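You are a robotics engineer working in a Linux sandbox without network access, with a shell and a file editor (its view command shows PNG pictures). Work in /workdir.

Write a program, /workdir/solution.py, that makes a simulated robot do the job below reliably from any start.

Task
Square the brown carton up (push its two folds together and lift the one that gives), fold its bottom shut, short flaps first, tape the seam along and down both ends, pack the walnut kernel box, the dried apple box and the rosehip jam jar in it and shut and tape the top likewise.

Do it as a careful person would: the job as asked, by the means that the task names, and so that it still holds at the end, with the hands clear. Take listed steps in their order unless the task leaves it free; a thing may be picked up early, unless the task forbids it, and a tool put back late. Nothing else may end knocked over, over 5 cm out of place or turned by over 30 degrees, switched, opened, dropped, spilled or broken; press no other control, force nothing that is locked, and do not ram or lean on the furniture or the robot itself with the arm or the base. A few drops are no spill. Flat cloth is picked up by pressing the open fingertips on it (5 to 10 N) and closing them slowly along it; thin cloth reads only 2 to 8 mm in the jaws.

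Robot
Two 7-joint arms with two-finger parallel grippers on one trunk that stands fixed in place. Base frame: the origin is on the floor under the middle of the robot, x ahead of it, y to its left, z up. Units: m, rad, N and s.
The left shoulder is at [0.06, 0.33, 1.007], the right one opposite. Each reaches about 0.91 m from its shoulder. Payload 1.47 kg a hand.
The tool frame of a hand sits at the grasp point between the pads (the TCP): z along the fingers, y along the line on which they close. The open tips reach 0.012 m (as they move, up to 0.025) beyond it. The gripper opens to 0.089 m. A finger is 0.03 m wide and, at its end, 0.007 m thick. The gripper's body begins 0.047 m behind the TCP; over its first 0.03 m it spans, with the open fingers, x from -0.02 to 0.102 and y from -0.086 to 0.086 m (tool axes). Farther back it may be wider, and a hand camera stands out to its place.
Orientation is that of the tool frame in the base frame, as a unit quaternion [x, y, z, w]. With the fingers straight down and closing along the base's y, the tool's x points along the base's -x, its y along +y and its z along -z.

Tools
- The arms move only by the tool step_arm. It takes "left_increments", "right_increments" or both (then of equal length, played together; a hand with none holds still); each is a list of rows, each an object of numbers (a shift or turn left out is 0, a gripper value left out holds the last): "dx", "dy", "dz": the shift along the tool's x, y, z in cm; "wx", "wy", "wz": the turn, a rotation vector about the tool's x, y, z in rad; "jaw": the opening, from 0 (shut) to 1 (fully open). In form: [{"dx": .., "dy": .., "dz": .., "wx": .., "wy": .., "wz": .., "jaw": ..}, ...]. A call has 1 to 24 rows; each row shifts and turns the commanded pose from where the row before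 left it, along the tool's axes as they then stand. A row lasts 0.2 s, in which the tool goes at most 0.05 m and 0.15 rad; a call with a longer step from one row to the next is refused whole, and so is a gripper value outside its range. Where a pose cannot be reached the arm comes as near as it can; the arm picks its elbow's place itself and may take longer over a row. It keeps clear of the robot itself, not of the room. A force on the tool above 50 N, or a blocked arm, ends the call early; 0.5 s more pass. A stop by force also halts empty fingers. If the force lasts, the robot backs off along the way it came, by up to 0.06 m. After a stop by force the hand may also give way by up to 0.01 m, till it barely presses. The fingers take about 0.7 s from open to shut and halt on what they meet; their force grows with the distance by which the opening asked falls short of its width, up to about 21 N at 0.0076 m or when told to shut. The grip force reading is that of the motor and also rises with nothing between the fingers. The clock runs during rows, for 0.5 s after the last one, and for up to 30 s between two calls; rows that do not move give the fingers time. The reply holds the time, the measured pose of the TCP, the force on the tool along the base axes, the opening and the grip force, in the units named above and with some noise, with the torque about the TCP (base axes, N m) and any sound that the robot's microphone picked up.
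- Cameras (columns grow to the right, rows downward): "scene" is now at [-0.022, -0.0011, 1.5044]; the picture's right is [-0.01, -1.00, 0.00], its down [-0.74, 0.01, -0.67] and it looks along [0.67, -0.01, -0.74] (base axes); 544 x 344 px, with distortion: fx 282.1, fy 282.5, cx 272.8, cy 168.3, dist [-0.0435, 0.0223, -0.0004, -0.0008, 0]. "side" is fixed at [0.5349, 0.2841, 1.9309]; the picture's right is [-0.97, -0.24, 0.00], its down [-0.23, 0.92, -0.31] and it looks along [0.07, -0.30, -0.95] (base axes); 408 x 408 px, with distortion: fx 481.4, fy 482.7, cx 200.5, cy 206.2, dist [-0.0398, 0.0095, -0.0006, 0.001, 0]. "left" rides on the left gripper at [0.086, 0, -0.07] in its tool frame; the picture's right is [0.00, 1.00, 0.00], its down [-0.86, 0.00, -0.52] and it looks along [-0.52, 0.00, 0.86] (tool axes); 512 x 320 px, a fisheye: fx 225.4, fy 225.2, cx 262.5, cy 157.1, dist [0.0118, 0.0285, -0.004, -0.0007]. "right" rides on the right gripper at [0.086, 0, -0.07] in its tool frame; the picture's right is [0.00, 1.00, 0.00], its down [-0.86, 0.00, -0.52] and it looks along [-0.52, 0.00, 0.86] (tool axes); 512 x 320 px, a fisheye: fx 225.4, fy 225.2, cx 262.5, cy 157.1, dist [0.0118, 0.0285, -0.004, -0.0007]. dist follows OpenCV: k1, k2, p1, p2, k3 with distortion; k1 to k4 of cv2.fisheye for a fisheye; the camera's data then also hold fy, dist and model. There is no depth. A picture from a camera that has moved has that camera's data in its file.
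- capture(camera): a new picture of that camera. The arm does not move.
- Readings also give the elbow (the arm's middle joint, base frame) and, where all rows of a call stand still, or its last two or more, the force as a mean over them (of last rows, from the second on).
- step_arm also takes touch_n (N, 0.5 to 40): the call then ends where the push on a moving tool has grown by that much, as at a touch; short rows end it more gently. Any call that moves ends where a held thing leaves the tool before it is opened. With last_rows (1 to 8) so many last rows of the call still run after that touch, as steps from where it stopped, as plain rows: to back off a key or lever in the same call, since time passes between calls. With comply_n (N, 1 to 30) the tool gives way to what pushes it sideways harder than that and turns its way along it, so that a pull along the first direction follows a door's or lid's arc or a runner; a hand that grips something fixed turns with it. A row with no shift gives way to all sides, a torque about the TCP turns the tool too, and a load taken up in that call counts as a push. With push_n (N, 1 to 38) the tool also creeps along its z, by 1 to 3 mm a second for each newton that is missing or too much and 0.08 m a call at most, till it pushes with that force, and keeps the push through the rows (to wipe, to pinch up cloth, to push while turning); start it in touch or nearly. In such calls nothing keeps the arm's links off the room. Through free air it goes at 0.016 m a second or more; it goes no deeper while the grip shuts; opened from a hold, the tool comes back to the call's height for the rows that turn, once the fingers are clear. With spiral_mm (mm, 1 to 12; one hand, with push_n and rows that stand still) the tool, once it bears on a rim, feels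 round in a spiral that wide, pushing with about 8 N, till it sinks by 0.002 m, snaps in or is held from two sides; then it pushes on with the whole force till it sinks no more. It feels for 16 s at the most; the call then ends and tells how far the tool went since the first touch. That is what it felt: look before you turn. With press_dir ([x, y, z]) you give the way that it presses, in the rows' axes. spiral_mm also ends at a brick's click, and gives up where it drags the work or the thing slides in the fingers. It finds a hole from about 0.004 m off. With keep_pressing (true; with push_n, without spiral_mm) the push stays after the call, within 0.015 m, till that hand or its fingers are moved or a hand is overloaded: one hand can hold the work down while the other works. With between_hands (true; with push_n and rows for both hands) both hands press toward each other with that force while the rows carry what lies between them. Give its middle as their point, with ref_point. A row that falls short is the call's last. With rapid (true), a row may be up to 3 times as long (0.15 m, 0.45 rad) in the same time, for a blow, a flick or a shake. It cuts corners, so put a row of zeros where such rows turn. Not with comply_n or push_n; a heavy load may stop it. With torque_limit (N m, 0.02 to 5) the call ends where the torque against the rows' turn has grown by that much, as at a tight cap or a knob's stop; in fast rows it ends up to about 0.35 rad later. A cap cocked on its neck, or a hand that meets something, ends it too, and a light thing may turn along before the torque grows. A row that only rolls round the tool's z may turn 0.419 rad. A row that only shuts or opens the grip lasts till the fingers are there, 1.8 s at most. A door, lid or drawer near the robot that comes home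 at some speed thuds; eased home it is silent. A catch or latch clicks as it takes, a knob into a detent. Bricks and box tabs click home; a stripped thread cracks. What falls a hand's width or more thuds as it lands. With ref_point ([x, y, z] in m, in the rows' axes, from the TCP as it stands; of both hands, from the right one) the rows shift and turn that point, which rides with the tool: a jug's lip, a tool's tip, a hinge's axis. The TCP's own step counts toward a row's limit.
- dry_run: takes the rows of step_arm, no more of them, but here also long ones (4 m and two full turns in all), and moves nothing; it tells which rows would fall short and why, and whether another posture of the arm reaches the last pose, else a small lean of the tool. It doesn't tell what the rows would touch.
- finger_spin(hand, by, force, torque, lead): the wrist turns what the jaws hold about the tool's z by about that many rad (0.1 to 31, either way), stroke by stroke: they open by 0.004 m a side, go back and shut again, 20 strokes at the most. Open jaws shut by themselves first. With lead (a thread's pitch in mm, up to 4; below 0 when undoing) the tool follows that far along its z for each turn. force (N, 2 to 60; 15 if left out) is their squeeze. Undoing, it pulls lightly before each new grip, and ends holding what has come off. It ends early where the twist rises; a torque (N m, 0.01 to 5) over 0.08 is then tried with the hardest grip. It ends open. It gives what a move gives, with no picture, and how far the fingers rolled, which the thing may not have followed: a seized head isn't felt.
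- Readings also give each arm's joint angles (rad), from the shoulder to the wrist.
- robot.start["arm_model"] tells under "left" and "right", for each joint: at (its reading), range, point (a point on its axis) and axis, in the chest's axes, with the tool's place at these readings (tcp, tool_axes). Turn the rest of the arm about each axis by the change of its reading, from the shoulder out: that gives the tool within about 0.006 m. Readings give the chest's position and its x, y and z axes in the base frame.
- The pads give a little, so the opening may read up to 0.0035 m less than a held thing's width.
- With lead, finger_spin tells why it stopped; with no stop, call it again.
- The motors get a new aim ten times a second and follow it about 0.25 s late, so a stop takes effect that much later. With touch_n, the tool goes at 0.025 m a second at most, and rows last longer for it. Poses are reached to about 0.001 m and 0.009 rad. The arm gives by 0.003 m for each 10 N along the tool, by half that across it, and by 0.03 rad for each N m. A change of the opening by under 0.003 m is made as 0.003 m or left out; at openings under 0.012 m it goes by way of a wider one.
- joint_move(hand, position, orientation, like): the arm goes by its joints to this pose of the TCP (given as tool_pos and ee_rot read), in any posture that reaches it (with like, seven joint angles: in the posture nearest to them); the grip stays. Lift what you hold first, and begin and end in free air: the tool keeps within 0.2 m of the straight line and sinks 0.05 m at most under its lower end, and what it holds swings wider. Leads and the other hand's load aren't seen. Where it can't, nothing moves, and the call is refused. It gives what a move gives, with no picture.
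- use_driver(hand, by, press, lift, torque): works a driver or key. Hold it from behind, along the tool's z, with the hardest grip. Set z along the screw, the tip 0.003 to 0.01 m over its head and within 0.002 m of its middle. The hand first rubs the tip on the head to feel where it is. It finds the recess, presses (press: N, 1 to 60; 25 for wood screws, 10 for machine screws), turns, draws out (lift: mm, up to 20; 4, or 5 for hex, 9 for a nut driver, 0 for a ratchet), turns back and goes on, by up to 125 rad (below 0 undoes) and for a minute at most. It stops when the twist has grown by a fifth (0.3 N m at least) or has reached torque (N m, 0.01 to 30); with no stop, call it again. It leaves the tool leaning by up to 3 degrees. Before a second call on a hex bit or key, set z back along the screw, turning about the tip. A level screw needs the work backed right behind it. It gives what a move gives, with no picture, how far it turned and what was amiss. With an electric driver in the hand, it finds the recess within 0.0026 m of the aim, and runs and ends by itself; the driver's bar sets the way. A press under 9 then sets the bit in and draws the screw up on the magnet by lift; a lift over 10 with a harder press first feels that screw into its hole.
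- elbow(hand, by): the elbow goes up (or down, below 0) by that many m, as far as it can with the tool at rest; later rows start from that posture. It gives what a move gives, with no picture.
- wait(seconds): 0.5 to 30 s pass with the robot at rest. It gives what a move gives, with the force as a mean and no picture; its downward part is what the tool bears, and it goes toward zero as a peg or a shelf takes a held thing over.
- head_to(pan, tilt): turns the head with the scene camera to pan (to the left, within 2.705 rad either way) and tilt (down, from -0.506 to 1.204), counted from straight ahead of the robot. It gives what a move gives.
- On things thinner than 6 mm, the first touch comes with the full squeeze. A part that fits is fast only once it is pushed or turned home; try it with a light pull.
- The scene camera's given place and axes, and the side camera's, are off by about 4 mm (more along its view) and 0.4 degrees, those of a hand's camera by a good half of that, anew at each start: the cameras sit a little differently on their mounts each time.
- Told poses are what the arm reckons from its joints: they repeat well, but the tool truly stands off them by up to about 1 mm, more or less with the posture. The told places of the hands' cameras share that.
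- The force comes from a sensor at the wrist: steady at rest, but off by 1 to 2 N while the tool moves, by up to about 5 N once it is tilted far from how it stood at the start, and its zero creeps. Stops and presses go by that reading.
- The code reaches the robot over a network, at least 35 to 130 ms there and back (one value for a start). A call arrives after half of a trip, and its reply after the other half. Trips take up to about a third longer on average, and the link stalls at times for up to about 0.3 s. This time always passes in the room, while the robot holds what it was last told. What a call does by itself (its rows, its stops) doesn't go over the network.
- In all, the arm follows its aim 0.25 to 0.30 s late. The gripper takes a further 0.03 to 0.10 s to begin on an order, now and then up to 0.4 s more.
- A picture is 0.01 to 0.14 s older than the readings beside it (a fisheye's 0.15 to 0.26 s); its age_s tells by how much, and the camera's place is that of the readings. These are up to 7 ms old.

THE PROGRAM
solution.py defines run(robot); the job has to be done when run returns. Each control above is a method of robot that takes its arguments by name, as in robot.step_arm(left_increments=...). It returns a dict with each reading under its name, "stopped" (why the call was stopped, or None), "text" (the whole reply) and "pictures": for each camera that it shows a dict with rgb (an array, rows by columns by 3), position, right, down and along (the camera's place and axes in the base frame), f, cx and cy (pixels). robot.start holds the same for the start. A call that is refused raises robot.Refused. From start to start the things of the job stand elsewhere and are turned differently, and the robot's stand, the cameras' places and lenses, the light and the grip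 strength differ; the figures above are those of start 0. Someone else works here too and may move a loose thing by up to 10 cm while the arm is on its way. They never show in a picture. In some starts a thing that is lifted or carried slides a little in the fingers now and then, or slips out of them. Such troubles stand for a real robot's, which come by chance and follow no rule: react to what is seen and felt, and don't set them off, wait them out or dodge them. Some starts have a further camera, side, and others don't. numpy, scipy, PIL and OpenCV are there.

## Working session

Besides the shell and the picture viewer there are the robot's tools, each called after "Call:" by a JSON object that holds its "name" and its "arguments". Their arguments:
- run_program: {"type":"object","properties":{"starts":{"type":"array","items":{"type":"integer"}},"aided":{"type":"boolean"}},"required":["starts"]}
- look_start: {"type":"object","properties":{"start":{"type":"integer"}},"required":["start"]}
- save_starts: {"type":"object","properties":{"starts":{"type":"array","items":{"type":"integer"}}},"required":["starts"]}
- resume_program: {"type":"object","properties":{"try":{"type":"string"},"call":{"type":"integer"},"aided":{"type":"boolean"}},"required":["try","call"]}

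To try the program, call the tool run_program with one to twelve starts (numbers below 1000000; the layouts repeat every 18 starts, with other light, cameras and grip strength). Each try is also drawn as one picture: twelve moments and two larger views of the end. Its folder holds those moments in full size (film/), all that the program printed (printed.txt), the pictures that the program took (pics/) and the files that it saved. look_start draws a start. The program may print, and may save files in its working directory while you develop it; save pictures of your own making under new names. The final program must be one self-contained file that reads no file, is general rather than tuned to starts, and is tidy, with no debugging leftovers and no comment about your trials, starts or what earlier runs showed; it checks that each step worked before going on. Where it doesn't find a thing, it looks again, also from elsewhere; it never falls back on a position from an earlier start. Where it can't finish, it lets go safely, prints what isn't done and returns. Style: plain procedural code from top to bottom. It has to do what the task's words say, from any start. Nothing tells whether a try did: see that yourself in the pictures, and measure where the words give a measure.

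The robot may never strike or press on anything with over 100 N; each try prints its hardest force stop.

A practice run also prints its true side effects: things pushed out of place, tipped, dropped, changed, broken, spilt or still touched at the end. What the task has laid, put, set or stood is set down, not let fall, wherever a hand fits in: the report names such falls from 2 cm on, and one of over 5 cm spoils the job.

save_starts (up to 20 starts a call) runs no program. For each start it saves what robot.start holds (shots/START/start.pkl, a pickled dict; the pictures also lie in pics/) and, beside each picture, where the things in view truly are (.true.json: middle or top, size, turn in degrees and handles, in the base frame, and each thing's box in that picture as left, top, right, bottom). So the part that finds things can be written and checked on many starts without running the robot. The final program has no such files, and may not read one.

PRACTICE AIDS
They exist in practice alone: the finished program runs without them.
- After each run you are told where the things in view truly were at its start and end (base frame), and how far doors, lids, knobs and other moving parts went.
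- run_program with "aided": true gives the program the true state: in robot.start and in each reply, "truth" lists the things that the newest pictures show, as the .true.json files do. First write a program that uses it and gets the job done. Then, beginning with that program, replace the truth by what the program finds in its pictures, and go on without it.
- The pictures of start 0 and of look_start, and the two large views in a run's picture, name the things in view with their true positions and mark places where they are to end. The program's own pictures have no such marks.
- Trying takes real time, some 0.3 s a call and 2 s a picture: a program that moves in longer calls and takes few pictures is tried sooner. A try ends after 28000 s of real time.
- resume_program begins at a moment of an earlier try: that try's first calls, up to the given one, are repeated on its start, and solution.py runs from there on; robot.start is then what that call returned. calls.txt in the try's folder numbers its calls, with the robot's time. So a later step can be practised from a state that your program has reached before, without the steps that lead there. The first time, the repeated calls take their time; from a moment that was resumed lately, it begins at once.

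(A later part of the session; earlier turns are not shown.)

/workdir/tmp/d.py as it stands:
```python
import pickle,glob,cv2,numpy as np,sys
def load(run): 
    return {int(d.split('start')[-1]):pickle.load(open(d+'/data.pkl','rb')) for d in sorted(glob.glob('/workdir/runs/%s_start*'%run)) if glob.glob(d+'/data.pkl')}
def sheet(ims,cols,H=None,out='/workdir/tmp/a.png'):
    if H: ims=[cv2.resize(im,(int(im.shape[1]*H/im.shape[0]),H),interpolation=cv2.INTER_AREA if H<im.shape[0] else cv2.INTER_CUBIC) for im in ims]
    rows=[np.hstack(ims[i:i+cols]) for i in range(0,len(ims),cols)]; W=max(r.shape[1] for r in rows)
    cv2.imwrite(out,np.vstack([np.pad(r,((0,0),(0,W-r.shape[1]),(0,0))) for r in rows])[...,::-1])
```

Call:
{"name": "run_program", "arguments": {"starts": [75,76,77,78,79,80,81,82,83,84]}}

```text
start 75: the program ran to its end; ended at 928 s after 508 calls; force stops 0; side effects: none; picture: runs/095_start75/film.png
truly, at the start (base frame, m): brown carton middle [0.642, -0.224, 0.742], turned -78.0 degrees; walnut kernel box middle [0.756, 0.144, 0.769], turned -5.0 degrees; brown carton inside top [0.601, -0.232, 0.813], turned -78.0 degrees; dried apple box middle [0.747, 0.049, 0.767], turned 0.0 degrees; rosehip jam jar middle [0.764, 0.236, 0.781], turned 5.0 degrees; brown carton left bottom flap middle [0.558, -0.21, 0.748], turned to 0.0 degrees (shut 90.0, open 0.0); brown carton front bottom flap middle [0.56, -0.241, 0.742], turned to 0.0 degrees (shut 90.0, open 0.0); brown carton back bottom flap middle [0.588, -0.378, 0.751], turned to 0.0 degrees (shut 90.0, open 0.0); brown carton left wall middle [0.636, -0.194, 0.748], turned to 2.0 degrees (shut 90.0, open 0.0); brown carton back wall middle [0.67, -0.361, 0.751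], turned to 178.0 degrees (shut 90.0, open 0.0); brown carton left top flap middle [0.714, -0.178, 0.748], turned to 0.0 degrees (shut 90.0, open 0.0); brown carton front top flap middle [0.724, -0.207, 0.742], turned to 0.0 degrees (shut 90.0, open 0.0); brown carton back top flap middle [0.752, -0.344, 0.751], turned to 0.0 degrees (shut 90.0, open 0.0); produce board middle [0.755, 0.141, 0.744], turned -5.0 degrees; blue tape gun middle [0.722, -0.546, 0.769], turned 18.0 degrees
truly, at the end (base frame, m): brown carton middle [0.649, -0.142, 0.79], turned -38.0 degrees; walnut kernel box middle [0.663, -0.248, 0.767], turned -125.0 degrees; brown carton inside top [0.605, -0.199, 0.748], turned -38.0 degrees; dried apple box middle [0.549, -0.162, 0.765], turned -129.0 degrees; rosehip jam jar middle [0.61, -0.204, 0.775], turned 20.0 degrees; brown carton right top flap middle [0.658, -0.242, 0.834], turned to 90.0 degrees (shut 90.0, open 0.0); brown carton back top flap middle [0.587, -0.231, 0.838], turned to 90.2 degrees (shut 90.0, open 0.0); brown carton front top flap middle [0.627, -0.17, 0.838], turned to 90.3 degrees (shut 90.0, open 0.0); brown carton right wall middle [0.687, -0.263, 0.79], turned to 87.7 degrees (shut 90.0, open 0.0); brown carton left top flap middle [0.555, -0.159, 0.834], turned to 90.0 degrees (shut 90.0, open 0.0); brown carton back wall middle [0.565, -0.259, 0.79], turned to 92.3 degrees (shut 90.0, open 0.0); brown carton left wall middle [0.526, -0.138, 0.79], turned to 87.7 degrees (shut 90.0, open 0.0); brown carton back bottom flap middle [0.587, -0.231, 0.742], turned to 90.0 degrees (shut 90.0, open 0.0); brown carton front bottom flap middle [0.627, -0.17, 0.742], turned to 90.0 degrees (shut 90.0, open 0.0); brown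 carton left bottom flap middle [0.555, -0.159, 0.745], turned to 89.7 degrees (shut 90.0, open 0.0); blue tape gun middle [0.721, -0.549, 0.769], turned 16.0 degrees
truly, parts that move: brown carton left bottom flap turns from 90 (shut) to 0 (open) degrees: 0 at the start, 0 to 119.5 on the way, 89.7 at the end; brown carton front bottom flap turns from 90 (shut) to 0 (open) degrees: 0 at the start, -1.4 to 90.3 on the way, 90 at the end; brown carton back bottom flap turns from 90 (shut) to 0 (open) degrees: 0 at the start, -1.7 to 90.3 on the way, 90 at the end; brown carton left wall turns from 90 (shut) to 0 (open) degrees: 2 at the start, 2 to 135 on the way, 87.7 at the end; brown carton back wall turns from 90 (shut) to 0 (open) degrees: 178 at the start, 45 to 178 on the way, 92.3 at the end; brown carton left top flap turns from 90 (shut) to 0 (open) degrees: 0 at the start, -1 to 117.7 on the way, 90 at the end; brown carton front top flap turns from 90 (shut) to 0 (open) degrees: 0 at the start, -0.5 to 90.3 on the way, 90.3 at the end; brown carton back top flap turns from 90 (shut) to 0 (open) degrees: 0 at the start, -108.1 to 90.3 on the way, 90.2 at the end
Trying again, because the walnut kernel box is no longer where it was.
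The carton is packed and taped.

start 76: the program ran to its end; ended at 892 s after 473 calls; force stops 0; side effects: none; picture: runs/095_start76/film.png
truly, at the start (base frame, m): brown carton middle [0.643, -0.194, 0.742], turned -84.0 degrees; walnut kernel box middle [0.707, 0.196, 0.769], turned 2.0 degrees; brown carton inside top [0.601, -0.198, 0.813], turned -84.0 degrees; dried apple box middle [0.71, 0.101, 0.767], turned 7.0 degrees; rosehip jam jar middle [0.704, 0.288, 0.781], turned 12.0 degrees; brown carton left bottom flap middle [0.56, -0.172, 0.748], turned to 0.0 degrees (shut 90.0, open 0.0); brown carton front bottom flap middle [0.56, -0.203, 0.742], turned to 0.0 degrees (shut 90.0, open 0.0); brown carton back bottom flap middle [0.574, -0.342, 0.751], turned to 0.0 degrees (shut 90.0, open 0.0); brown carton left wall middle [0.64, -0.164, 0.748], turned to 2.0 degrees (shut 90.0, open 0.0); brown carton back wall middle [0.657, -0.333, 0.751], turned to 178.0 degrees (shut 90.0, open 0.0); brown carton left top flap middle [0.719, -0.156, 0.748], turned to 0.0 degrees (shut 90.0, open 0.0); brown carton front top flap middle [0.726, -0.185, 0.742], turned to 0.0 degrees (shut 90.0, open 0.0); brown carton back top flap middle [0.741, -0.325, 0.751], turned to 0.0 degrees (shut 90.0, open 0.0)
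truly, at the end (base frame, m): brown carton middle [0.652, -0.145, 0.79], turned -37.0 degrees; walnut kernel box middle [0.667, -0.253, 0.767], turned -125.0 degrees; brown carton inside top [0.609, -0.202, 0.748], turned -37.0 degrees; dried apple box middle [0.548, -0.169, 0.765], turned -125.0 degrees; rosehip jam jar middle [0.612, -0.205, 0.775], turned -156.0 degrees; brown carton right top flap middle [0.663, -0.245, 0.834], turned to 90.0 degrees (shut 90.0, open 0.0); brown carton back top flap middle [0.591, -0.235, 0.838], turned to 90.1 degrees (shut 90.0, open 0.0); brown carton front top flap middle [0.631, -0.174, 0.838], turned to 90.3 degrees (shut 90.0, open 0.0); brown carton right wall middle [0.692, -0.265, 0.79], turned to 87.7 degrees (shut 90.0, open 0.0); brown carton left top flap middle [0.559, -0.163, 0.834], turned to 90.0 degrees (shut 90.0, open 0.0); brown carton back wall middle [0.57, -0.263, 0.79], turned to 92.3 degrees (shut 90.0, open 0.0); brown carton left wall middle [0.529, -0.143, 0.79], turned to 87.7 degrees (shut 90.0, open 0.0); brown carton back bottom flap middle [0.591, -0.235, 0.742], turned to 90.0 degrees (shut 90.0, open 0.0); brown carton front bottom flap middle [0.631, -0.174, 0.742], turned to 90.0 degrees (shut 90.0, open 0.0); brown carton left bottom flap middle [0.559, -0.163, 0.745], turned to 89.7 degrees (shut 90.0, open 0.0); blue tape gun middle [0.708, -0.515, 0.769], turned 2.0 degrees
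truly, parts that move: brown carton left bottom flap turns from 90 (shut) to 0 (open) degrees: 0 at the start, 0 to 119.5 on the way, 89.7 at the end; brown carton front bottom flap turns from 90 (shut) to 0 (open) degrees: 0 at the start, -1.4 to 90.3 on the way, 90 at the end; brown carton back bottom flap turns from 90 (shut) to 0 (open) degrees: 0 at the start, -1.6 to 90.3 on the way, 90 at the end; brown carton left wall turns from 90 (shut) to 0 (open) degrees: 2 at the start, 2 to 135 on the way, 87.7 at the end; brown carton back wall turns from 90 (shut) to 0 (open) degrees: 178 at the start, 45 to 178 on the way, 92.3 at the end; brown carton left top flap turns from 90 (shut) to 0 (open) degrees: 0 at the start, -5.4 to 116.5 on the way, 90 at the end; brown carton front top flap turns from 90 (shut) to 0 (open) degrees: 0 at the start, -0.9 to 90.3 on the way, 90.3 at the end; brown carton back top flap turns from 90 (shut) to 0 (open) degrees: 0 at the start, -107.9 to 90.3 on the way, 90.1 at the end
The carton is packed and taped.

start 77: the program ran to its end; ended at 873 s after 480 calls; force stops 0; side effects: none; picture: runs/095_start77/film.png
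truly, at the start (base frame, m): walnut kernel box middle [0.732, 0.186, 0.769], turned -136.0 degrees; brown carton inside top [0.632, -0.13, 0.813], turned -90.0 degrees; dried apple box middle [0.666, 0.253, 0.767], turned -130.0 degrees; rosehip jam jar middle [0.797, 0.12, 0.781], turned -126.0 degrees; brown carton left bottom flap middle [0.595, -0.1, 0.748], turned to 0.0 degrees (shut 90.0, open 0.0); brown carton front bottom flap middle [0.591, -0.13, 0.742], turned to 0.0 degrees (shut 90.0, open 0.0); brown carton back bottom flap middle [0.591, -0.27, 0.751], turned to 0.0 degrees (shut 90.0, open 0.0); brown carton left wall middle [0.674, -0.1, 0.748], turned to 2.0 degrees (shut 90.0, open 0.0); brown carton back wall middle [0.674, -0.27, 0.751], turned to 178.0 degrees (shut 90.0, open 0.0); brown carton left top flap middle [0.754, -0.1, 0.748], turned to 0.0 degrees (shut 90.0, open 0.0); brown carton front top flap middle [0.758, -0.13, 0.742], turned to 0.0 degrees (shut 90.0, open 0.0); produce board middle [0.73, 0.188, 0.744], turned -136.0 degrees; brown carton back top flap middle [0.758, -0.27, 0.751], turned to 0.0 degrees (shut 90.0, open 0.0)
truly, at the end (base frame, m): brown carton middle [0.651, -0.142, 0.79], turned -37.0 degrees; walnut kernel box middle [0.664, -0.25, 0.767], turned 55.0 degrees; brown carton inside top [0.607, -0.199, 0.748], turned -37.0 degrees; dried apple box middle [0.551, -0.161, 0.765], turned -127.0 degrees; rosehip jam jar middle [0.61, -0.217, 0.777], turned 9.0 degrees; brown carton right top flap middle [0.661, -0.241, 0.834], turned to 90.0 degrees (shut 90.0, open 0.0); brown carton back top flap middle [0.589, -0.23, 0.838], turned to 90.2 degrees (shut 90.0, open 0.0); brown carton front top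 flap middle [0.629, -0.17, 0.838], turned to 90.3 degrees (shut 90.0, open 0.0); brown carton right wall middle [0.69, -0.262, 0.79], turned to 87.8 degrees (shut 90.0, open 0.0); brown carton left top flap middle [0.558, -0.159, 0.834], turned to 90.0 degrees (shut 90.0, open 0.0); brown carton back wall middle [0.568, -0.259, 0.79], turned to 92.2 degrees (shut 90.0, open 0.0); brown carton left wall middle [0.528, -0.138, 0.79], turned to 87.8 degrees (shut 90.0, open 0.0); brown carton back bottom flap middle [0.589, -0.23, 0.742], turned to 90.0 degrees (shut 90.0, open 0.0); brown carton front bottom flap middle [0.629, -0.17, 0.742], turned to 90.0 degrees (shut 90.0, open 0.0); blue tape gun middle [0.708, -0.46, 0.769], turned -2.0 degrees; brown carton left bottom flap middle [0.558, -0.159, 0.745], turned to 89.7 degrees (shut 90.0, open 0.0)
truly, parts that move: brown carton left bottom flap turns from 90 (shut) to 0 (open) degrees: 0 at the start, 0 to 119.2 on the way, 89.7 at the end; brown carton front bottom flap turns from 90 (shut) to 0 (open) degrees: 0 at the start, -1.3 to 90.3 on the way, 90 at the end; brown carton back bottom flap turns from 90 (shut) to 0 (open) degrees: 0 at the start, -1.6 to 90.4 on the way, 90 at the end; brown carton left wall turns from 90 (shut) to 0 (open) degrees: 2 at the start, 2 to 135 on the way, 87.8 at the end; brown carton back wall turns from 90 (shut) to 0 (open) degrees: 178 at the start, 45 to 178 on the way, 92.2 at the end; brown carton left top flap turns from 90 (shut) to 0 (open) degrees: 0 at the start, -1.4 to 117.8 on the way, 90 at the end; brown carton front top flap turns from 90 (shut) to 0 (open) degrees: 0 at the start, -0.7 to 90.3 on the way, 90.3 at the end; brown carton back top flap turns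 from 90 (shut) to 0 (open) degrees: 0 at the start, -107.7 to 90.3 on the way, 90.2 at the end
The carton is packed and taped.

start 78: the program ran to its end; ended at 940 s after 494 calls; force stops 0; side effects: none; picture: runs/095_start78/film.png
truly, at the start (base frame, m): brown carton middle [0.668, -0.169, 0.742], turned -85.0 degrees; walnut kernel box middle [0.72, 0.138, 0.769], turned 174.0 degrees; brown carton inside top [0.626, -0.172, 0.813], turned -85.0 degrees; dried apple box middle [0.73, 0.233, 0.767], turned 180.0 degrees; rosehip jam jar middle [0.71, 0.047, 0.781], turned -176.0 degrees; brown carton left bottom flap middle [0.586, -0.145, 0.748], turned to 0.0 degrees (shut 90.0, open 0.0); brown carton front bottom flap middle [0.584, -0.175, 0.742], turned to 0.0 degrees (shut 90.0, open 0.0); brown carton back bottom flap middle [0.596, -0.315, 0.751], turned to 0.0 degrees (shut 90.0, open 0.0)
truly, at the end (base frame, m): brown carton middle [0.648, -0.142, 0.79], turned -37.0 degrees; walnut kernel box middle [0.663, -0.25, 0.767], turned 55.0 degrees; brown carton inside top [0.605, -0.199, 0.748], turned -37.0 degrees; dried apple box middle [0.55, -0.164, 0.765], turned 53.0 degrees; rosehip jam jar middle [0.616, -0.208, 0.777], turned 39.0 degrees; brown carton right top flap middle [0.659, -0.242, 0.834], turned to 90.0 degrees (shut 90.0, open 0.0); brown carton back top flap middle [0.587, -0.231, 0.838], turned to 90.1 degrees (shut 90.0, open 0.0); brown carton front top flap middle [0.626, -0.171, 0.838], turned to 90.3 degrees (shut 90.0, open 0.0); brown carton right wall middle [0.688, -0.263, 0.79], turned to 87.7 degrees (shut 90.0, open 0.0); brown carton left top flap middle [0.555, -0.16,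 0.834], turned to 90.0 degrees (shut 90.0, open 0.0); brown carton back wall middle [0.566, -0.26, 0.79], turned to 92.3 degrees (shut 90.0, open 0.0); brown carton left wall middle [0.526, -0.139, 0.79], turned to 87.7 degrees (shut 90.0, open 0.0); brown carton back bottom flap middle [0.587, -0.231, 0.742], turned to 90.0 degrees (shut 90.0, open 0.0); brown carton front bottom flap middle [0.626, -0.171, 0.742], turned to 90.0 degrees (shut 90.0, open 0.0); brown carton left bottom flap middle [0.555, -0.16, 0.745], turned to 89.7 degrees (shut 90.0, open 0.0); blue tape gun middle [0.7, -0.501, 0.769], turned 3.0 degrees
truly, parts that move: brown carton left bottom flap turns from 90 (shut) to 0 (open) degrees: 0 at the start, 0 to 119.5 on the way, 89.7 at the end; brown carton front bottom flap turns from 90 (shut) to 0 (open) degrees: 0 at the start, -1.5 to 90.3 on the way, 90 at the end; brown carton back bottom flap turns from 90 (shut) to 0 (open) degrees: 0 at the start, -1.6 to 90.3 on the way, 90 at the end; brown carton left wall turns from 90 (shut) to 0 (open) degrees: 2 at the start, 2 to 135 on the way, 87.7 at the end; brown carton back wall turns from 90 (shut) to 0 (open) degrees: 178 at the start, 45 to 178 on the way, 92.3 at the end; brown carton back top flap turns from 90 (shut) to 0 (open) degrees: 0 at the start, -107.6 to 90.3 on the way, 90.1 at the end; brown carton front top flap turns from 90 (shut) to 0 (open) degrees: 0 at the start, -0.5 to 90.3 on the way, 90.3 at the end; brown carton left top flap turns from 90 (shut) to 0 (open) degrees: 0 at the start, -1.4 to 116.4 on the way, 90 at the end
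Trying again, because the tape gun is no longer where it was.
The carton is packed and taped.

start 79: the program ran to its end; ended at 588 s after 323 calls; force stops 0; side effects: none; picture: runs/095_start79/film.png
truly, at the start (base frame, m): brown carton middle [0.662, -0.178, 0.742], turned -85.0 degrees; walnut kernel box middle [0.816, 0.161, 0.769], turned 102.0 degrees; brown carton inside top [0.62, -0.181, 0.813], turned -85.0 degrees; dried apple box middle [0.909, 0.181, 0.767], turned 108.0 degrees; rosehip jam jar middle [0.726, 0.142, 0.781], turned 112.0 degrees; brown carton back bottom flap middle [0.591, -0.324, 0.751], turned to 0.0 degrees (shut 90.0, open 0.0); brown carton front bottom flap middle [0.579, -0.185, 0.742], turned to 0.0 degrees (shut 90.0, open 0.0); brown carton left bottom flap middle [0.58, -0.155, 0.748], turned to 0.0 degrees (shut 90.0, open 0.0); brown carton back wall middle [0.675, -0.317, 0.751], turned to 178.0 degrees (shut 90.0, open 0.0); brown carton left wall middle [0.66, -0.148, 0.748], turned to 2.0 degrees (shut 90.0, open 0.0); brown carton back top flap middle [0.758, -0.31, 0.751], turned to 0.0 degrees (shut 90.0, open 0.0); brown carton front top flap middle [0.746, -0.17, 0.742], turned to 0.0 degrees (shut 90.0, open 0.0); brown carton left top flap middle [0.739, -0.141, 0.748], turned to 0.0 degrees (shut 90.0, open 0.0); blue tape gun middle [0.69, -0.544, 0.769], turned -4.0 degrees
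truly, at the end (base frame, m): brown carton middle [0.623, -0.102, 0.792], turned -44.0 degrees; walnut kernel box middle [0.816, 0.161, 0.769], turned 102.0 degrees; brown carton inside top [0.574, -0.153, 0.749], turned -44.0 degrees; dried apple box middle [0.909, 0.181, 0.767], turned 108.0 degrees; rosehip jam jar middle [0.726, 0.142, 0.781], turned 112.0 degrees; brown carton back top flap middle [0.506, -0.23, 0.858], turned to -54.8 degrees (shut 90.0, open 0.0); brown carton right top flap middle [0.647, -0.227, 0.871], turned to -0.0 degrees (shut 90.0, open 0.0); brown carton left top flap middle [0.501, -0.085, 0.871], turned to 0.0 degrees (shut 90.0, open 0.0); brown carton back wall middle [0.527, -0.209, 0.79], turned to 92.4 degrees (shut 90.0, open 0.0); brown carton front top flap middle [0.622, -0.103, 0.876], turned to -0.0 degrees (shut 90.0, open 0.0); produce board middle [0.819, 0.162, 0.744], turned 102.0 degrees; brown carton right wall middle [0.648, -0.227, 0.791], turned to 87.6 degrees (shut 90.0, open 0.0); brown carton left wall middle [0.502, -0.084, 0.791], turned to 87.6 degrees (shut 90.0, open 0.0); brown carton back bottom flap middle [0.553, -0.183, 0.742], turned to 89.1 degrees (shut 90.0, open 0.0); brown carton right bottom flap middle [0.622, -0.202, 0.747], turned to 89.6 degrees (shut 90.0, open 0.0); brown carton left bottom flap middle [0.529, -0.108, 0.747], turned to 89.7 degrees (shut 90.0, open 0.0)
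truly, parts that move: brown carton back bottom flap turns from 90 (shut) to 0 (open) degrees: 0 at the start, -1.6 to 90.3 on the way, 89.1 at the end; brown carton front bottom flap turns from 90 (shut) to 0 (open) degrees: 0 at the start, -1.5 to 90.3 on the way, 89.7 at the end; brown carton left bottom flap turns from 90 (shut) to 0 (open) degrees: 0 at the start, 0 to 119.9 on the way, 89.7 at the end; brown carton back wall turns from 90 (shut) to 0 (open) degrees: 178 at the start, 45 to 178 on the way, 92.4 at the end; brown carton left wall turns from 90 (shut) to 0 (open) degrees: 2 at the start, 2 to 135 on the way, 87.6 at the end; brown carton back top flap turns from 90 (shut) to 0 (open) degrees: 0 at the start, -107.4 to 2.8 on the way, -54.8 at the end; brown carton front top flap turns from 90 (shut) to 0 (open) degrees: 0 at the start, -0.6 to 1.6 on the way, -0 at the end; brown carton left top flap turns from 90 (shut) to 0 (open) degrees: 0 at the start, 0 to 0 on the way, 0 at the end
Trying again, because the fingers met something on their way round the walnut kernel box.
Trying again, because the fingers met something on their way round the walnut kernel box.
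Trying again, because the fingers met something on their way round the walnut kernel box.
Stopping, because the fingers met something on their way round the walnut kernel box. Not done: packing the goods, shutting the top, taping the top.

start 80: the program ran to its end; ended at 590 s after 340 calls; force stops 0; side effects: none; picture: runs/095_start80/film.png
truly, at the start (base frame, m): brown carton middle [0.632, -0.267, 0.742], turned -62.0 degrees; walnut kernel box middle [0.71, 0.066, 0.769], turned 35.0 degrees; brown carton inside top [0.594, -0.286, 0.813], turned -62.0 degrees; dried apple box middle [0.765, -0.012, 0.767], turned 40.0 degrees; rosehip jam jar middle [0.658, 0.142, 0.781], turned 45.0 degrees; brown carton left bottom flap middle [0.547, -0.277, 0.748], turned to 0.0 degrees (shut 90.0, open 0.0); brown carton front bottom flap middle [0.557, -0.306, 0.742], turned to 0.0 degrees (shut 90.0, open 0.0); brown carton left wall middle [0.618, -0.24, 0.748], turned to 2.0 degrees (shut 90.0, open 0.0); brown carton back bottom flap middle [0.622, -0.43, 0.751], turned to 0.0 degrees (shut 90.0, open 0.0); brown carton back wall middle [0.697, -0.391, 0.751], turned to 178.0 degrees (shut 90.0, open 0.0); brown carton left top flap middle [0.688, -0.203, 0.748], turned to 0.0 degrees (shut 90.0, open 0.0); brown carton front top flap middle [0.706, -0.228, 0.742], turned to 0.0 degrees (shut 90.0, open 0.0)
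truly, at the end (base frame, m): brown carton middle [0.567, -0.256, 0.859], turned -38.0 degrees; walnut kernel box middle [0.71, 0.066, 0.769], turned 35.0 degrees; brown carton inside top [0.611, -0.2, 0.901], turned -38.0 degrees; dried apple box middle [0.765, -0.012, 0.767], turned 40.0 degrees; rosehip jam jar middle [0.658, 0.142, 0.781], turned 45.0 degrees; brown carton left bottom flap middle [0.56, -0.16, 0.904], turned to 88.1 degrees (shut 90.0, open 0.0); brown carton front bottom flap middle [0.584, -0.234, 0.929], turned to 52.7 degrees (shut 90.0, open 0.0); brown carton back bottom flap middle [0.641, -0.168, 0.929], turned to 52.1 degrees (shut 90.0, open 0.0); brown carton left wall middle [0.533, -0.137, 0.859], turned to 88.4 degrees (shut 90.0, open 0.0); brown carton right bottom flap middle [0.665, -0.241, 0.904], turned to 88.1 degrees (shut 90.0, open 0.0); brown carton back wall middle [0.659, -0.145, 0.859], turned to 91.6 degrees (shut 90.0, open 0.0); brown carton left top flap middle [0.534, -0.138, 0.779], turned to 1.4 degrees (shut 90.0, open 0.0); brown carton right wall middle [0.693, -0.264, 0.859], turned to 88.4 degrees (shut 90.0, open 0.0); brown carton front top flap middle [0.567, -0.256, 0.775], turned to 0.5 degrees (shut 90.0, open 0.0); brown carton back top flap middle [0.658, -0.146, 0.775], turned to 1.1 degrees (shut 90.0, open 0.0); brown carton right top flap middle [0.693, -0.264, 0.779], turned to -0.0 degrees (shut 90.0, open 0.0)
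truly, parts that move: brown carton left bottom flap turns from 90 (shut) to 0 (open) degrees: 0 at the start, 0 to 120.7 on the way, 88.1 at the end; brown carton front bottom flap turns from 90 (shut) to 0 (open) degrees: 0 at the start, -1.2 to 90.3 on the way, 52.7 at the end; brown carton left wall turns from 90 (shut) to 0 (open) degrees: 2 at the start, 2 to 135 on the way, 88.4 at the end; brown carton back bottom flap turns from 90 (shut) to 0 (open) degrees: 0 at the start, -1.6 to 90.3 on the way, 52.1 at the end; brown carton back wall turns from 90 (shut) to 0 (open) degrees: 178 at the start, 45 to 178 on the way, 91.6 at the end; brown carton left top flap turns from 90 (shut) to 0 (open) degrees: 0 at the start, 0 to 1.4 on the way, 1.4 at the end; brown carton front top flap turns from 90 (shut) to 0 (open) degrees: 0 at the start, -0.6 to 1.9 on the way, 0.5 at the end; brown carton back top flap turns from 90 (shut) to 0 (open) degrees: 0 at the start, 0 to 3.1 on the way, 1.1 at the end
Trying again, because the tape gun slipped from the fingers.
Trying again, because the tape gun was not found.
Trying again, because the tape gun was not found.
Stopping, because the tape gun was not found. Not done: taping the bottom, turning the carton over, packing the goods, shutting the top, taping the top.
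Trying again, because the tape gun was not found.
Trying again, because the tape gun was not found.
Trying again, because the tape gun was not found.

start 81: the program ran to its end; ended at 849 s after 464 calls; force stops 0; side effects: none; picture: runs/095_start81/film.png
truly, at the start (base frame, m): brown carton middle [0.664, -0.219, 0.742], turned -97.0 degrees; walnut kernel box middle [0.778, 0.159, 0.769], turned -14.0 degrees; brown carton inside top [0.622, -0.213, 0.813], turned -97.0 degrees; dried apple box middle [0.755, 0.067, 0.767], turned -9.0 degrees; rosehip jam jar middle [0.801, 0.249, 0.781], turned -4.0 degrees; brown carton back bottom flap middle [0.563, -0.347, 0.751], turned to 0.0 degrees (shut 90.0, open 0.0); brown carton front bottom flap middle [0.581, -0.208, 0.742], turned to 0.0 degrees (shut 90.0, open 0.0); brown carton left bottom flap middle [0.588, -0.178, 0.748], turned to 0.0 degrees (shut 90.0, open 0.0); brown carton back wall middle [0.646, -0.357, 0.751], turned to 178.0 degrees (shut 90.0, open 0.0); brown carton left wall middle [0.668, -0.189, 0.748], turned to 2.0 degrees (shut 90.0, open 0.0)
truly, at the end (base frame, m): brown carton middle [0.646, -0.142, 0.79], turned -38.0 degrees; walnut kernel box middle [0.662, -0.246, 0.767], turned -126.0 degrees; brown carton inside top [0.602, -0.198, 0.748], turned -38.0 degrees; dried apple box middle [0.548, -0.158, 0.765], turned -128.0 degrees; rosehip jam jar middle [0.611, -0.198, 0.777], turned -123.0 degrees; brown carton right top flap middle [0.656, -0.241, 0.834], turned to 90.0 degrees (shut 90.0, open 0.0); brown carton back top flap middle [0.584, -0.23, 0.838], turned to 90.2 degrees (shut 90.0, open 0.0); brown carton front top flap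 middle [0.624, -0.17, 0.838], turned to 90.3 degrees (shut 90.0, open 0.0); brown carton right wall middle [0.684, -0.262, 0.79], turned to 87.8 degrees (shut 90.0, open 0.0); brown carton left top flap middle [0.552, -0.158, 0.834], turned to 90.0 degrees (shut 90.0, open 0.0); brown carton back wall middle [0.562, -0.258, 0.79], turned to 92.2 degrees (shut 90.0, open 0.0); brown carton left wall middle [0.523, -0.138, 0.79], turned to 87.8 degrees (shut 90.0, open 0.0); brown carton back bottom flap middle [0.584, -0.23, 0.742], turned to 90.0 degrees (shut 90.0, open 0.0); brown carton front bottom flap middle [0.624, -0.17, 0.742], turned to 90.0 degrees (shut 90.0, open 0.0); brown carton left bottom flap middle [0.552, -0.158, 0.745], turned to 89.7 degrees (shut 90.0, open 0.0); blue tape gun middle [0.739, -0.552, 0.769], turned -12.0 degrees
truly, parts that move: brown carton back bottom flap turns from 90 (shut) to 0 (open) degrees: 0 at the start, -1.6 to 90.3 on the way, 90 at the end; brown carton front bottom flap turns from 90 (shut) to 0 (open) degrees: 0 at the start, -1.4 to 90.3 on the way, 90 at the end; brown carton left bottom flap turns from 90 (shut) to 0 (open) degrees: 0 at the start, 0 to 118 on the way, 89.7 at the end; brown carton back wall turns from 90 (shut) to 0 (open) degrees: 178 at the start, 45 to 178 on the way, 92.2 at the end; brown carton left wall turns from 90 (shut) to 0 (open) degrees: 2 at the start, 2 to 135 on the way, 87.8 at the end; brown carton back top flap turns from 90 (shut) to 0 (open) degrees: 0 at the start, -108 to 90.3 on the way, 90.2 at the end; brown carton front top flap turns from 90 (shut) to 0 (open) degrees: 0 at the start, -0.3 to 90.3 on the way, 90.3 at the end; brown carton left top flap turns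 from 90 (shut) to 0 (open) degrees: 0 at the start, -1.4 to 116.4 on the way, 90 at the end
The carton is packed and taped.

start 82: the program ran to its end; ended at 1076 s after 577 calls; force stops 0; side effects: none; picture: runs/095_start82/film.png
truly, at the start (base frame, m): walnut kernel box middle [0.664, 0.128, 0.769], turned -82.0 degrees; brown carton inside top [0.627, -0.187, 0.813], turned -110.0 degrees; dried apple box middle [0.57, 0.114, 0.767], turned -76.0 degrees; rosehip jam jar middle [0.755, 0.141, 0.781], turned -72.0 degrees; brown carton back bottom flap middle [0.541, -0.305, 0.751], turned to 0.0 degrees (shut 90.0, open 0.0); brown carton right bottom flap middle [0.535, -0.334, 0.744], turned to -0.0 degrees (shut 90.0, open 0.0); produce board middle [0.661, 0.127, 0.744], turned -82.0 degrees; brown carton front bottom flap middle [0.588, -0.173, 0.742], turned to 0.0 degrees (shut 90.0, open 0.0); brown carton left bottom flap middle [0.602, -0.146, 0.748], turned to 0.0 degrees (shut 90.0, open 0.0); brown carton back wall middle [0.62, -0.333, 0.751], turned to 178.0 degrees (shut 90.0, open 0.0); brown carton left wall middle [0.677, -0.172, 0.748], turned to 2.0 degrees (shut 90.0, open 0.0); brown carton back top flap middle [0.699, -0.361, 0.751], turned to 0.0 degrees (shut 90.0, open 0.0); brown carton front top flap middle [0.746, -0.229, 0.742], turned to 0.0 degrees (shut 90.0, open 0.0); brown carton left top flap middle [0.752, -0.199, 0.748], turned to 0.0 degrees (shut 90.0, open 0.0)
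truly, at the end (base frame, m): brown carton middle [0.655, -0.15, 0.79], turned -38.0 degrees; walnut kernel box middle [0.668, -0.257, 0.767], turned -126.0 degrees; brown carton inside top [0.611, -0.206, 0.748], turned -38.0 degrees; dried apple box middle [0.552, -0.168, 0.765], turned -126.0 degrees; rosehip jam jar middle [0.613, -0.215, 0.775], turned 45.0 degrees; brown carton right top flap middle [0.665, -0.249, 0.834], turned to 89.9 degrees (shut 90.0, open 0.0); brown carton back top flap middle [0.593, -0.238, 0.838], turned to 89.9 degrees (shut 90.0, open 0.0); brown carton front top flap middle [0.633, -0.178, 0.838], turned to 90.2 degrees (shut 90.0, open 0.0); brown carton right wall middle [0.694, -0.27, 0.79], turned to 88.0 degrees (shut 90.0, open 0.0); brown carton left top flap middle [0.561, -0.167, 0.834], turned to 89.9 degrees (shut 90.0, open 0.0); brown carton back wall middle [0.571, -0.266, 0.79], turned to 92.0 degrees (shut 90.0, open 0.0); brown carton left wall middle [0.532, -0.146, 0.79], turned to 88.0 degrees (shut 90.0, open 0.0); brown carton back bottom flap middle [0.593, -0.238, 0.742], turned to 90.0 degrees (shut 90.0, open 0.0); brown carton front bottom flap middle [0.633, -0.178, 0.742], turned to 90.0 degrees (shut 90.0, open 0.0); brown carton left bottom flap middle [0.561, -0.167, 0.745], turned to 89.7 degrees (shut 90.0, open 0.0); blue tape gun middle [0.737, -0.563, 0.769], turned -16.0 degrees
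truly, parts that move: brown carton back bottom flap turns from 90 (shut) to 0 (open) degrees: 0 at the start, -1.6 to 90.3 on the way, 90 at the end; brown carton right bottom flap turns from 90 (shut) to 0 (open) degrees: -0 at the start, -0 to 107.2 on the way, 89.7 at the end; brown carton front bottom flap turns from 90 (shut) to 0 (open) degrees: 0 at the start, -1.5 to 90.3 on the way, 90 at the end; brown carton left bottom flap turns from 90 (shut) to 0 (open) degrees: 0 at the start, 0 to 119.5 on the way, 89.7 at the end; brown carton back wall turns from 90 (shut) to 0 (open) degrees: 178 at the start, 45 to 178 on the way, 92 at the end; brown carton left wall turns from 90 (shut) to 0 (open) degrees: 2 at the start, 2 to 135 on the way, 88 at the end; brown carton back top flap turns from 90 (shut) to 0 (open) degrees: 0 at the start, -107.9 to 90.3 on the way, 89.9 at the end; brown carton front top flap turns from 90 (shut) to 0 (open) degrees: 0 at the start, -0.6 to 90.3 on the way, 90.2 at the end
Taping again, because the tape has a gap.
The carton is packed and taped.

start 83: the program ran to its end; ended at 864 s after 469 calls; force stops 0; side effects: none; picture: runs/095_start83/film.png
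truly, at the start (base frame, m): brown carton middle [0.67, -0.133, 0.742], turned -81.0 degrees; walnut kernel box middle [0.696, 0.218, 0.769], turned -149.0 degrees; brown carton inside top [0.629, -0.14, 0.813], turned -81.0 degrees; dried apple box middle [0.647, 0.3, 0.767], turned -144.0 degrees; rosehip jam jar middle [0.744, 0.139, 0.781], turned -139.0 degrees; brown carton left bottom flap middle [0.587, -0.116, 0.748], turned to 0.0 degrees (shut 90.0, open 0.0); brown carton front bottom flap middle [0.588, -0.146, 0.742], turned to 0.0 degrees (shut 90.0, open 0.0); brown carton back bottom flap middle [0.61, -0.284, 0.751], turned to 0.0 degrees (shut 90.0, open 0.0); brown carton left wall middle [0.666, -0.103, 0.748], turned to 2.0 degrees (shut 90.0, open 0.0)
truly, at the end (base frame, m): brown carton middle [0.648, -0.14, 0.79], turned -37.0 degrees; walnut kernel box middle [0.665, -0.244, 0.767], turned 55.0 degrees; brown carton inside top [0.605, -0.197, 0.748], turned -37.0 degrees; dried apple box middle [0.551, -0.163, 0.765], turned 54.0 degrees; rosehip jam jar middle [0.616, -0.207, 0.778], turned 65.0 degrees; brown carton right top flap middle [0.659, -0.24, 0.834], turned to 90.0 degrees (shut 90.0, open 0.0); brown carton back top flap middle [0.587, -0.229, 0.838], turned to 90.1 degrees (shut 90.0, open 0.0); brown carton front top flap middle [0.626, -0.168, 0.838], turned to 90.3 degrees (shut 90.0, open 0.0); brown carton right wall middle [0.688, -0.26, 0.79], turned to 87.8 degrees (shut 90.0, open 0.0); brown carton left top flap middle [0.555, -0.158, 0.834], turned to 90.0 degrees (shut 90.0, open 0.0); brown carton back wall middle [0.566, -0.258, 0.79], turned to 92.2 degrees (shut 90.0, open 0.0); brown carton left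 wall middle [0.525, -0.138, 0.79], turned to 87.8 degrees (shut 90.0, open 0.0); brown carton back bottom flap middle [0.587, -0.229, 0.742], turned to 90.0 degrees (shut 90.0, open 0.0); brown carton front bottom flap middle [0.626, -0.168, 0.742], turned to 90.0 degrees (shut 90.0, open 0.0); brown carton left bottom flap middle [0.555, -0.158, 0.745], turned to 89.7 degrees (shut 90.0, open 0.0); blue tape gun middle [0.71, -0.479, 0.769], turned -10.0 degrees
truly, parts that move: brown carton left bottom flap turns from 90 (shut) to 0 (open) degrees: 0 at the start, 0 to 119.3 on the way, 89.7 at the end; brown carton front bottom flap turns from 90 (shut) to 0 (open) degrees: 0 at the start, -1.4 to 90.3 on the way, 90 at the end; brown carton back bottom flap turns from 90 (shut) to 0 (open) degrees: 0 at the start, -1.6 to 90.4 on the way, 90 at the end; brown carton left wall turns from 90 (shut) to 0 (open) degrees: 2 at the start, 2 to 135 on the way, 87.8 at the end; brown carton back wall turns from 90 (shut) to 0 (open) degrees: 178 at the start, 45 to 178 on the way, 92.2 at the end; brown carton back top flap turns from 90 (shut) to 0 (open) degrees: 0 at the start, -107.8 to 90.3 on the way, 90.1 at the end; brown carton front top flap turns from 90 (shut) to 0 (open) degrees: 0 at the start, -0.7 to 90.3 on the way, 90.3 at the end; brown carton left top flap turns from 90 (shut) to 0 (open) degrees: 0 at the start, -0.8 to 116.8 on the way, 90 at the end
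The carton is packed and taped.

start 84: the program ran to its end; ended at 880 s after 482 calls; force stops 0; side effects: none; picture: runs/095_start84/film.png
truly, at the start (base frame, m): walnut kernel box middle [0.711, 0.032, 0.769], turned -99.0 degrees; brown carton inside top [0.612, -0.195, 0.813], turned -94.0 degrees; dried apple box middle [0.617, 0.048, 0.767], turned -94.0 degrees; rosehip jam jar middle [0.802, 0.018, 0.781], turned -89.0 degrees; brown carton back bottom flap middle [0.562, -0.333, 0.751], turned to 0.0 degrees (shut 90.0, open 0.0); brown carton back wall middle [0.645, -0.338, 0.751], turned to 178.0 degrees (shut 90.0, open 0.0); brown carton front bottom flap middle [0.57, -0.193, 0.742], turned to 0.0 degrees (shut 90.0, open 0.0); brown carton left bottom flap middle [0.576, -0.163, 0.748], turned to 0.0 degrees (shut 90.0, open 0.0); brown carton back top flap middle [0.729, -0.343, 0.751], turned to 0.0 degrees (shut 90.0, open 0.0); brown carton left wall middle [0.656, -0.168, 0.748], turned to 2.0 degrees (shut 90.0, open 0.0); blue tape gun middle [0.689, -0.515, 0.769], turned -6.0 degrees; brown carton front top flap middle [0.738, -0.203, 0.742], turned to 0.0 degrees (shut 90.0, open 0.0); brown carton left top flap middle [0.736, -0.173, 0.748], turned to 0.0 degrees (shut 90.0, open 0.0); produce board middle [0.708, 0.033, 0.744], turned -99.0 degrees
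truly, at the end (base frame, m): brown carton middle [0.65, -0.143, 0.79], turned -37.0 degrees; walnut kernel box middle [0.665, -0.25, 0.767], turned -125.0 degrees; brown carton inside top [0.606, -0.2, 0.748], turned -37.0 degrees; dried apple box middle [0.552, -0.163, 0.765], turned -127.0 degrees; rosehip jam jar middle [0.612, -0.202, 0.777], turned -138.0 degrees; brown carton right top flap middle [0.66, -0.242, 0.834], turned to 90.0 degrees (shut 90.0, open 0.0); brown carton back top flap middle [0.589, -0.232, 0.838], turned to 90.2 degrees (shut 90.0, open 0.0); brown carton front top flap middle [0.628, -0.171, 0.838], turned to 90.3 degrees (shut 90.0, open 0.0); brown carton right wall middle [0.69, -0.263, 0.79], turned to 87.8 degrees (shut 90.0, open 0.0); brown carton left top flap middle [0.557, -0.16, 0.834], turned to 90.0 degrees (shut 90.0, open 0.0); brown carton back wall middle [0.567, -0.26, 0.79], turned to 92.2 degrees (shut 90.0, open 0.0); brown carton left wall middle [0.527, -0.14, 0.79], turned to 87.8 degrees (shut 90.0, open 0.0); brown carton back bottom flap middle [0.589, -0.232, 0.742], turned to 90.0 degrees (shut 90.0, open 0.0); brown carton front bottom flap middle [0.628, -0.171, 0.742], turned to 90.0 degrees (shut 90.0, open 0.0); brown carton left bottom flap middle [0.557, -0.16, 0.745], turned to 89.7 degrees (shut 90.0, open 0.0); blue tape gun middle [0.694, -0.513, 0.769], turned -8.0 degrees
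truly, parts that move: brown carton back bottom flap turns from 90 (shut) to 0 (open) degrees: 0 at the start, -1.6 to 90.4 on the way, 90 at the end; brown carton back wall turns from 90 (shut) to 0 (open) degrees: 178 at the start, 45 to 178 on the way, 92.2 at the end; brown carton front bottom flap turns from 90 (shut) to 0 (open) degrees: 0 at the start, -1.5 to 90.3 on the way, 90 at the end; brown carton left bottom flap turns from 90 (shut) to 0 (open) degrees: 0 at the start, 0 to 119.2 on the way, 89.7 at the end; brown carton back top flap turns from 90 (shut) to 0 (open) degrees: 0 at the start, -107.6 to 90.3 on the way, 90.2 at the end; brown carton left wall turns from 90 (shut) to 0 (open) degrees: 2 at the start, 2 to 135 on the way, 87.8 at the end; brown carton front top flap turns from 90 (shut) to 0 (open) degrees: 0 at the start, -0.3 to 90.3 on the way, 90.3 at the end; brown carton left top flap turns from 90 (shut) to 0 (open) degrees: 0 at the start, -0.1 to 116.7 on the way, 90 at the end
The carton is packed and taped.
```

```bash
cd /workdir; ls runs/095_start79/pics | grep png | tail -22 | tr '\n' ' '; echo; tail -42 runs/095_start79/calls.txt | cut -c1-150; ls runs/095_start80/pics | grep png | tr '\n' ' '
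```

```text
223_right.png 233_left.png 234_right.png 244_left.png 245_right.png 254_left.png 255_right.png 265_left.png 266_right.png 279_left.png 284_left.png 286_left.png 293_left.png 305_left.png 307_left.png 314_left.png 326_left.png 328_left.png 336_left.png 347_left.png 349_left.png 357_left.png 
282 522.5 s step_arm
283 522.5 s capture
284 525.8 s step_arm
285 525.8 s capture
286 528.5 s joint_move
287 529.9 s joint_move
288 531.3 s joint_move
289 532.7 s joint_move
290 534.3 s step_arm
291 535.3 s step_arm
292 535.4 s capture
293 537.3 s step_arm
294 542.0 s step_arm
295 542.9 s step_arm
296 544.1 s step_arm
297 546.5 s step_arm
298 548.5 s joint_move
299 549.9 s joint_move
300 551.2 s joint_move
301 552.6 s joint_move
302 553.6 s step_arm
303 553.7 s capture
304 557.0 s step_arm
305 557.1 s capture
306 560.7 s joint_move
307 562.1 s joint_move
308 563.5 s joint_move
309 564.9 s joint_move
310 566.5 s step_arm
311 567.5 s step_arm
312 567.5 s capture
313 569.5 s step_arm
314 574.2 s step_arm
315 575.1 s step_arm
316 576.2 s step_arm
317 578.2 s step_arm
318 579.4 s step_arm
319 581.3 s step_arm
320 582.6 s step_arm
321 585.0 s step_arm
322 586.9 s step_arm
323 588.0 s step_arm
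000_left.png 000_right.png 000_scene.png 000_side.png 019_scene.png 024_right.png 035_left.png 036_right.png 080_left.png 086_left.png 100_left.png 109_left.png 110_right.png 118_left.png 119_right.png 143_left.png 144_right.png 149_right.png 155_right.png 159_right.png 165_right.png 167_left.png 176_right.png 180_scene.png 183_right.png 186_scene.png 189_right.png 192_scene.png 196_right.png 200_scene.png 205_right.png 208_scene.png 211_right.png 214_scene.png 217_right.png 220_scene.png 224_right.png 228_scene.png 233_right.png 236_scene.png 239_right.png 242_scene.png 245_right.png 248_scene.png 252_right.png 256_scene.png 263_right.png 266_scene.png 269_right.png 272_scene.png 275_right.png 278_scene.png 282_right.png 286_scene.png 291_right.png 294_scene.png 297_right.png 300_scene.png 303_right.png 306_scene.png 310_right.png 314_scene.png 319_right.png 322_scene.png 325_right.png 328_scene.png 331_right.png 334_scene.png 338_right.png 342_scene.png 347_right.png 350_scene.png 353_right.png 356_scene.png 359_right.png 362_scene.png 366_right.png 370_scene.png 
```

View /workdir/runs/095_start80/film.png

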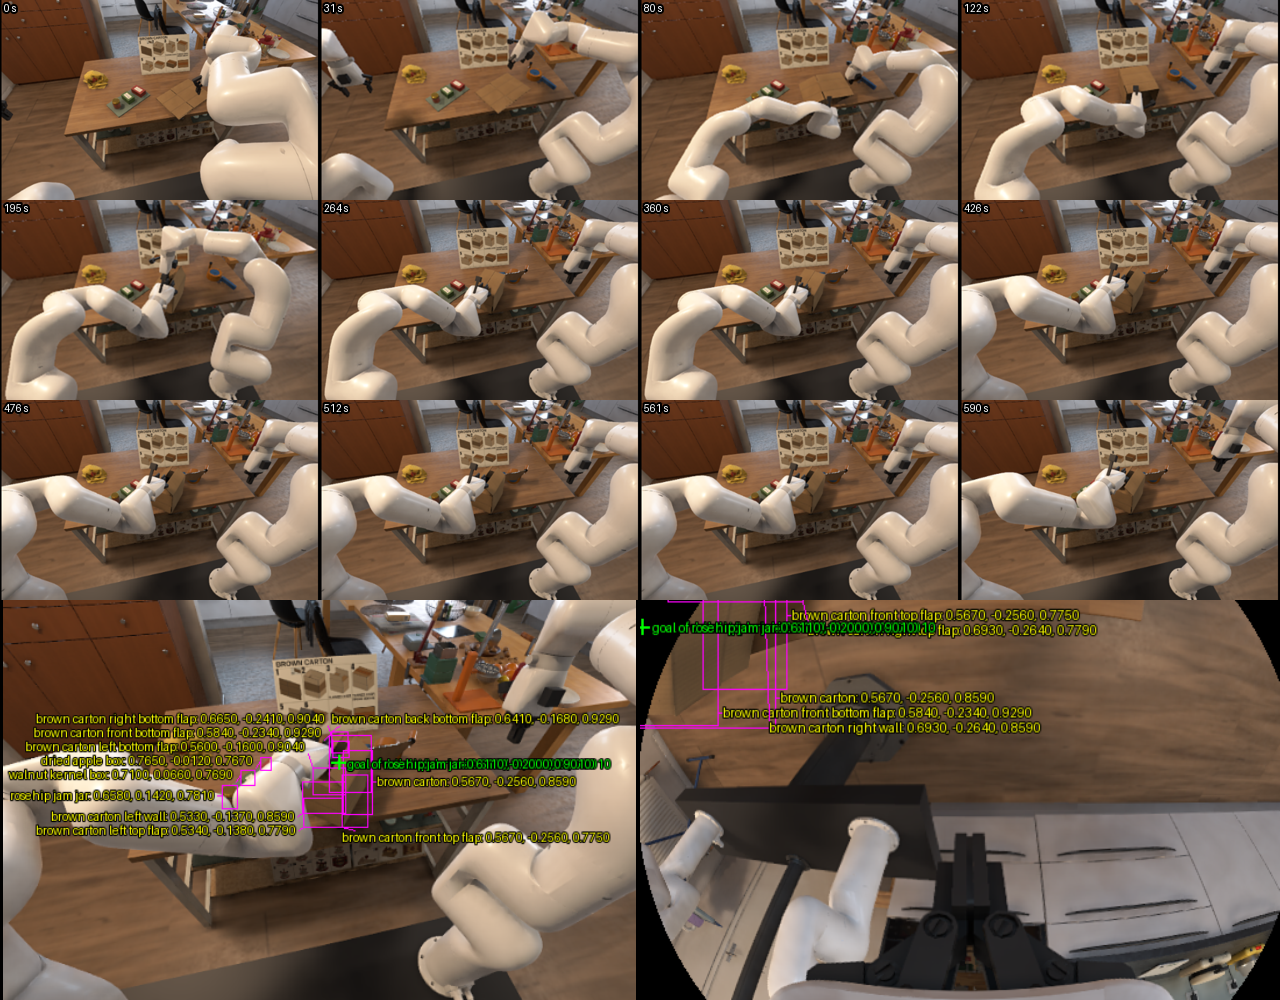

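```bash
cd /workdir; cat > tmp/q.py <<'EOF'
import sys,cv2; sys.path.insert(0,'/workdir/tmp')
from d import *
# q.py RUN_start H cols name...
ims=[]
for n in sys.argv[4:]:
    im=cv2.imread('/workdir/runs/%s/pics/%s.png'%(sys.argv[1],n))[...,::-1].copy(); cv2.putText(im,n,(3,16),0,0.55,(255,255,0),1); ims.append(im)
sheet(ims,int(sys.argv[3]),int(sys.argv[2]))
EOF
python3 tmp/q.py 095_start80 400 2 165_right 176_right 183_right 189_right 196_right 180_scene; sed -n 138,160p runs/095_start80/calls.txt | tr '\n' ';'
```

```text
138 249.8 s step_arm;139 251.0 s step_arm;140 251.8 s step_arm;141 253.7 s joint_move;142 255.2 s joint_move;143 256.6 s joint_move;144 257.6 s step_arm;145 257.7 s capture;146 261.7 s step_arm;147 263.8 s joint_move;148 263.9 s capture;149 269.0 s joint_move;150 270.0 s step_arm;151 270.0 s capture;152 274.0 s step_arm;153 276.1 s joint_move;154 276.2 s capture;155 281.2 s joint_move;156 282.2 s step_arm;157 282.3 s capture;158 287.0 s step_arm;159 288.5 s joint_move;160 288.6 s capture;
```

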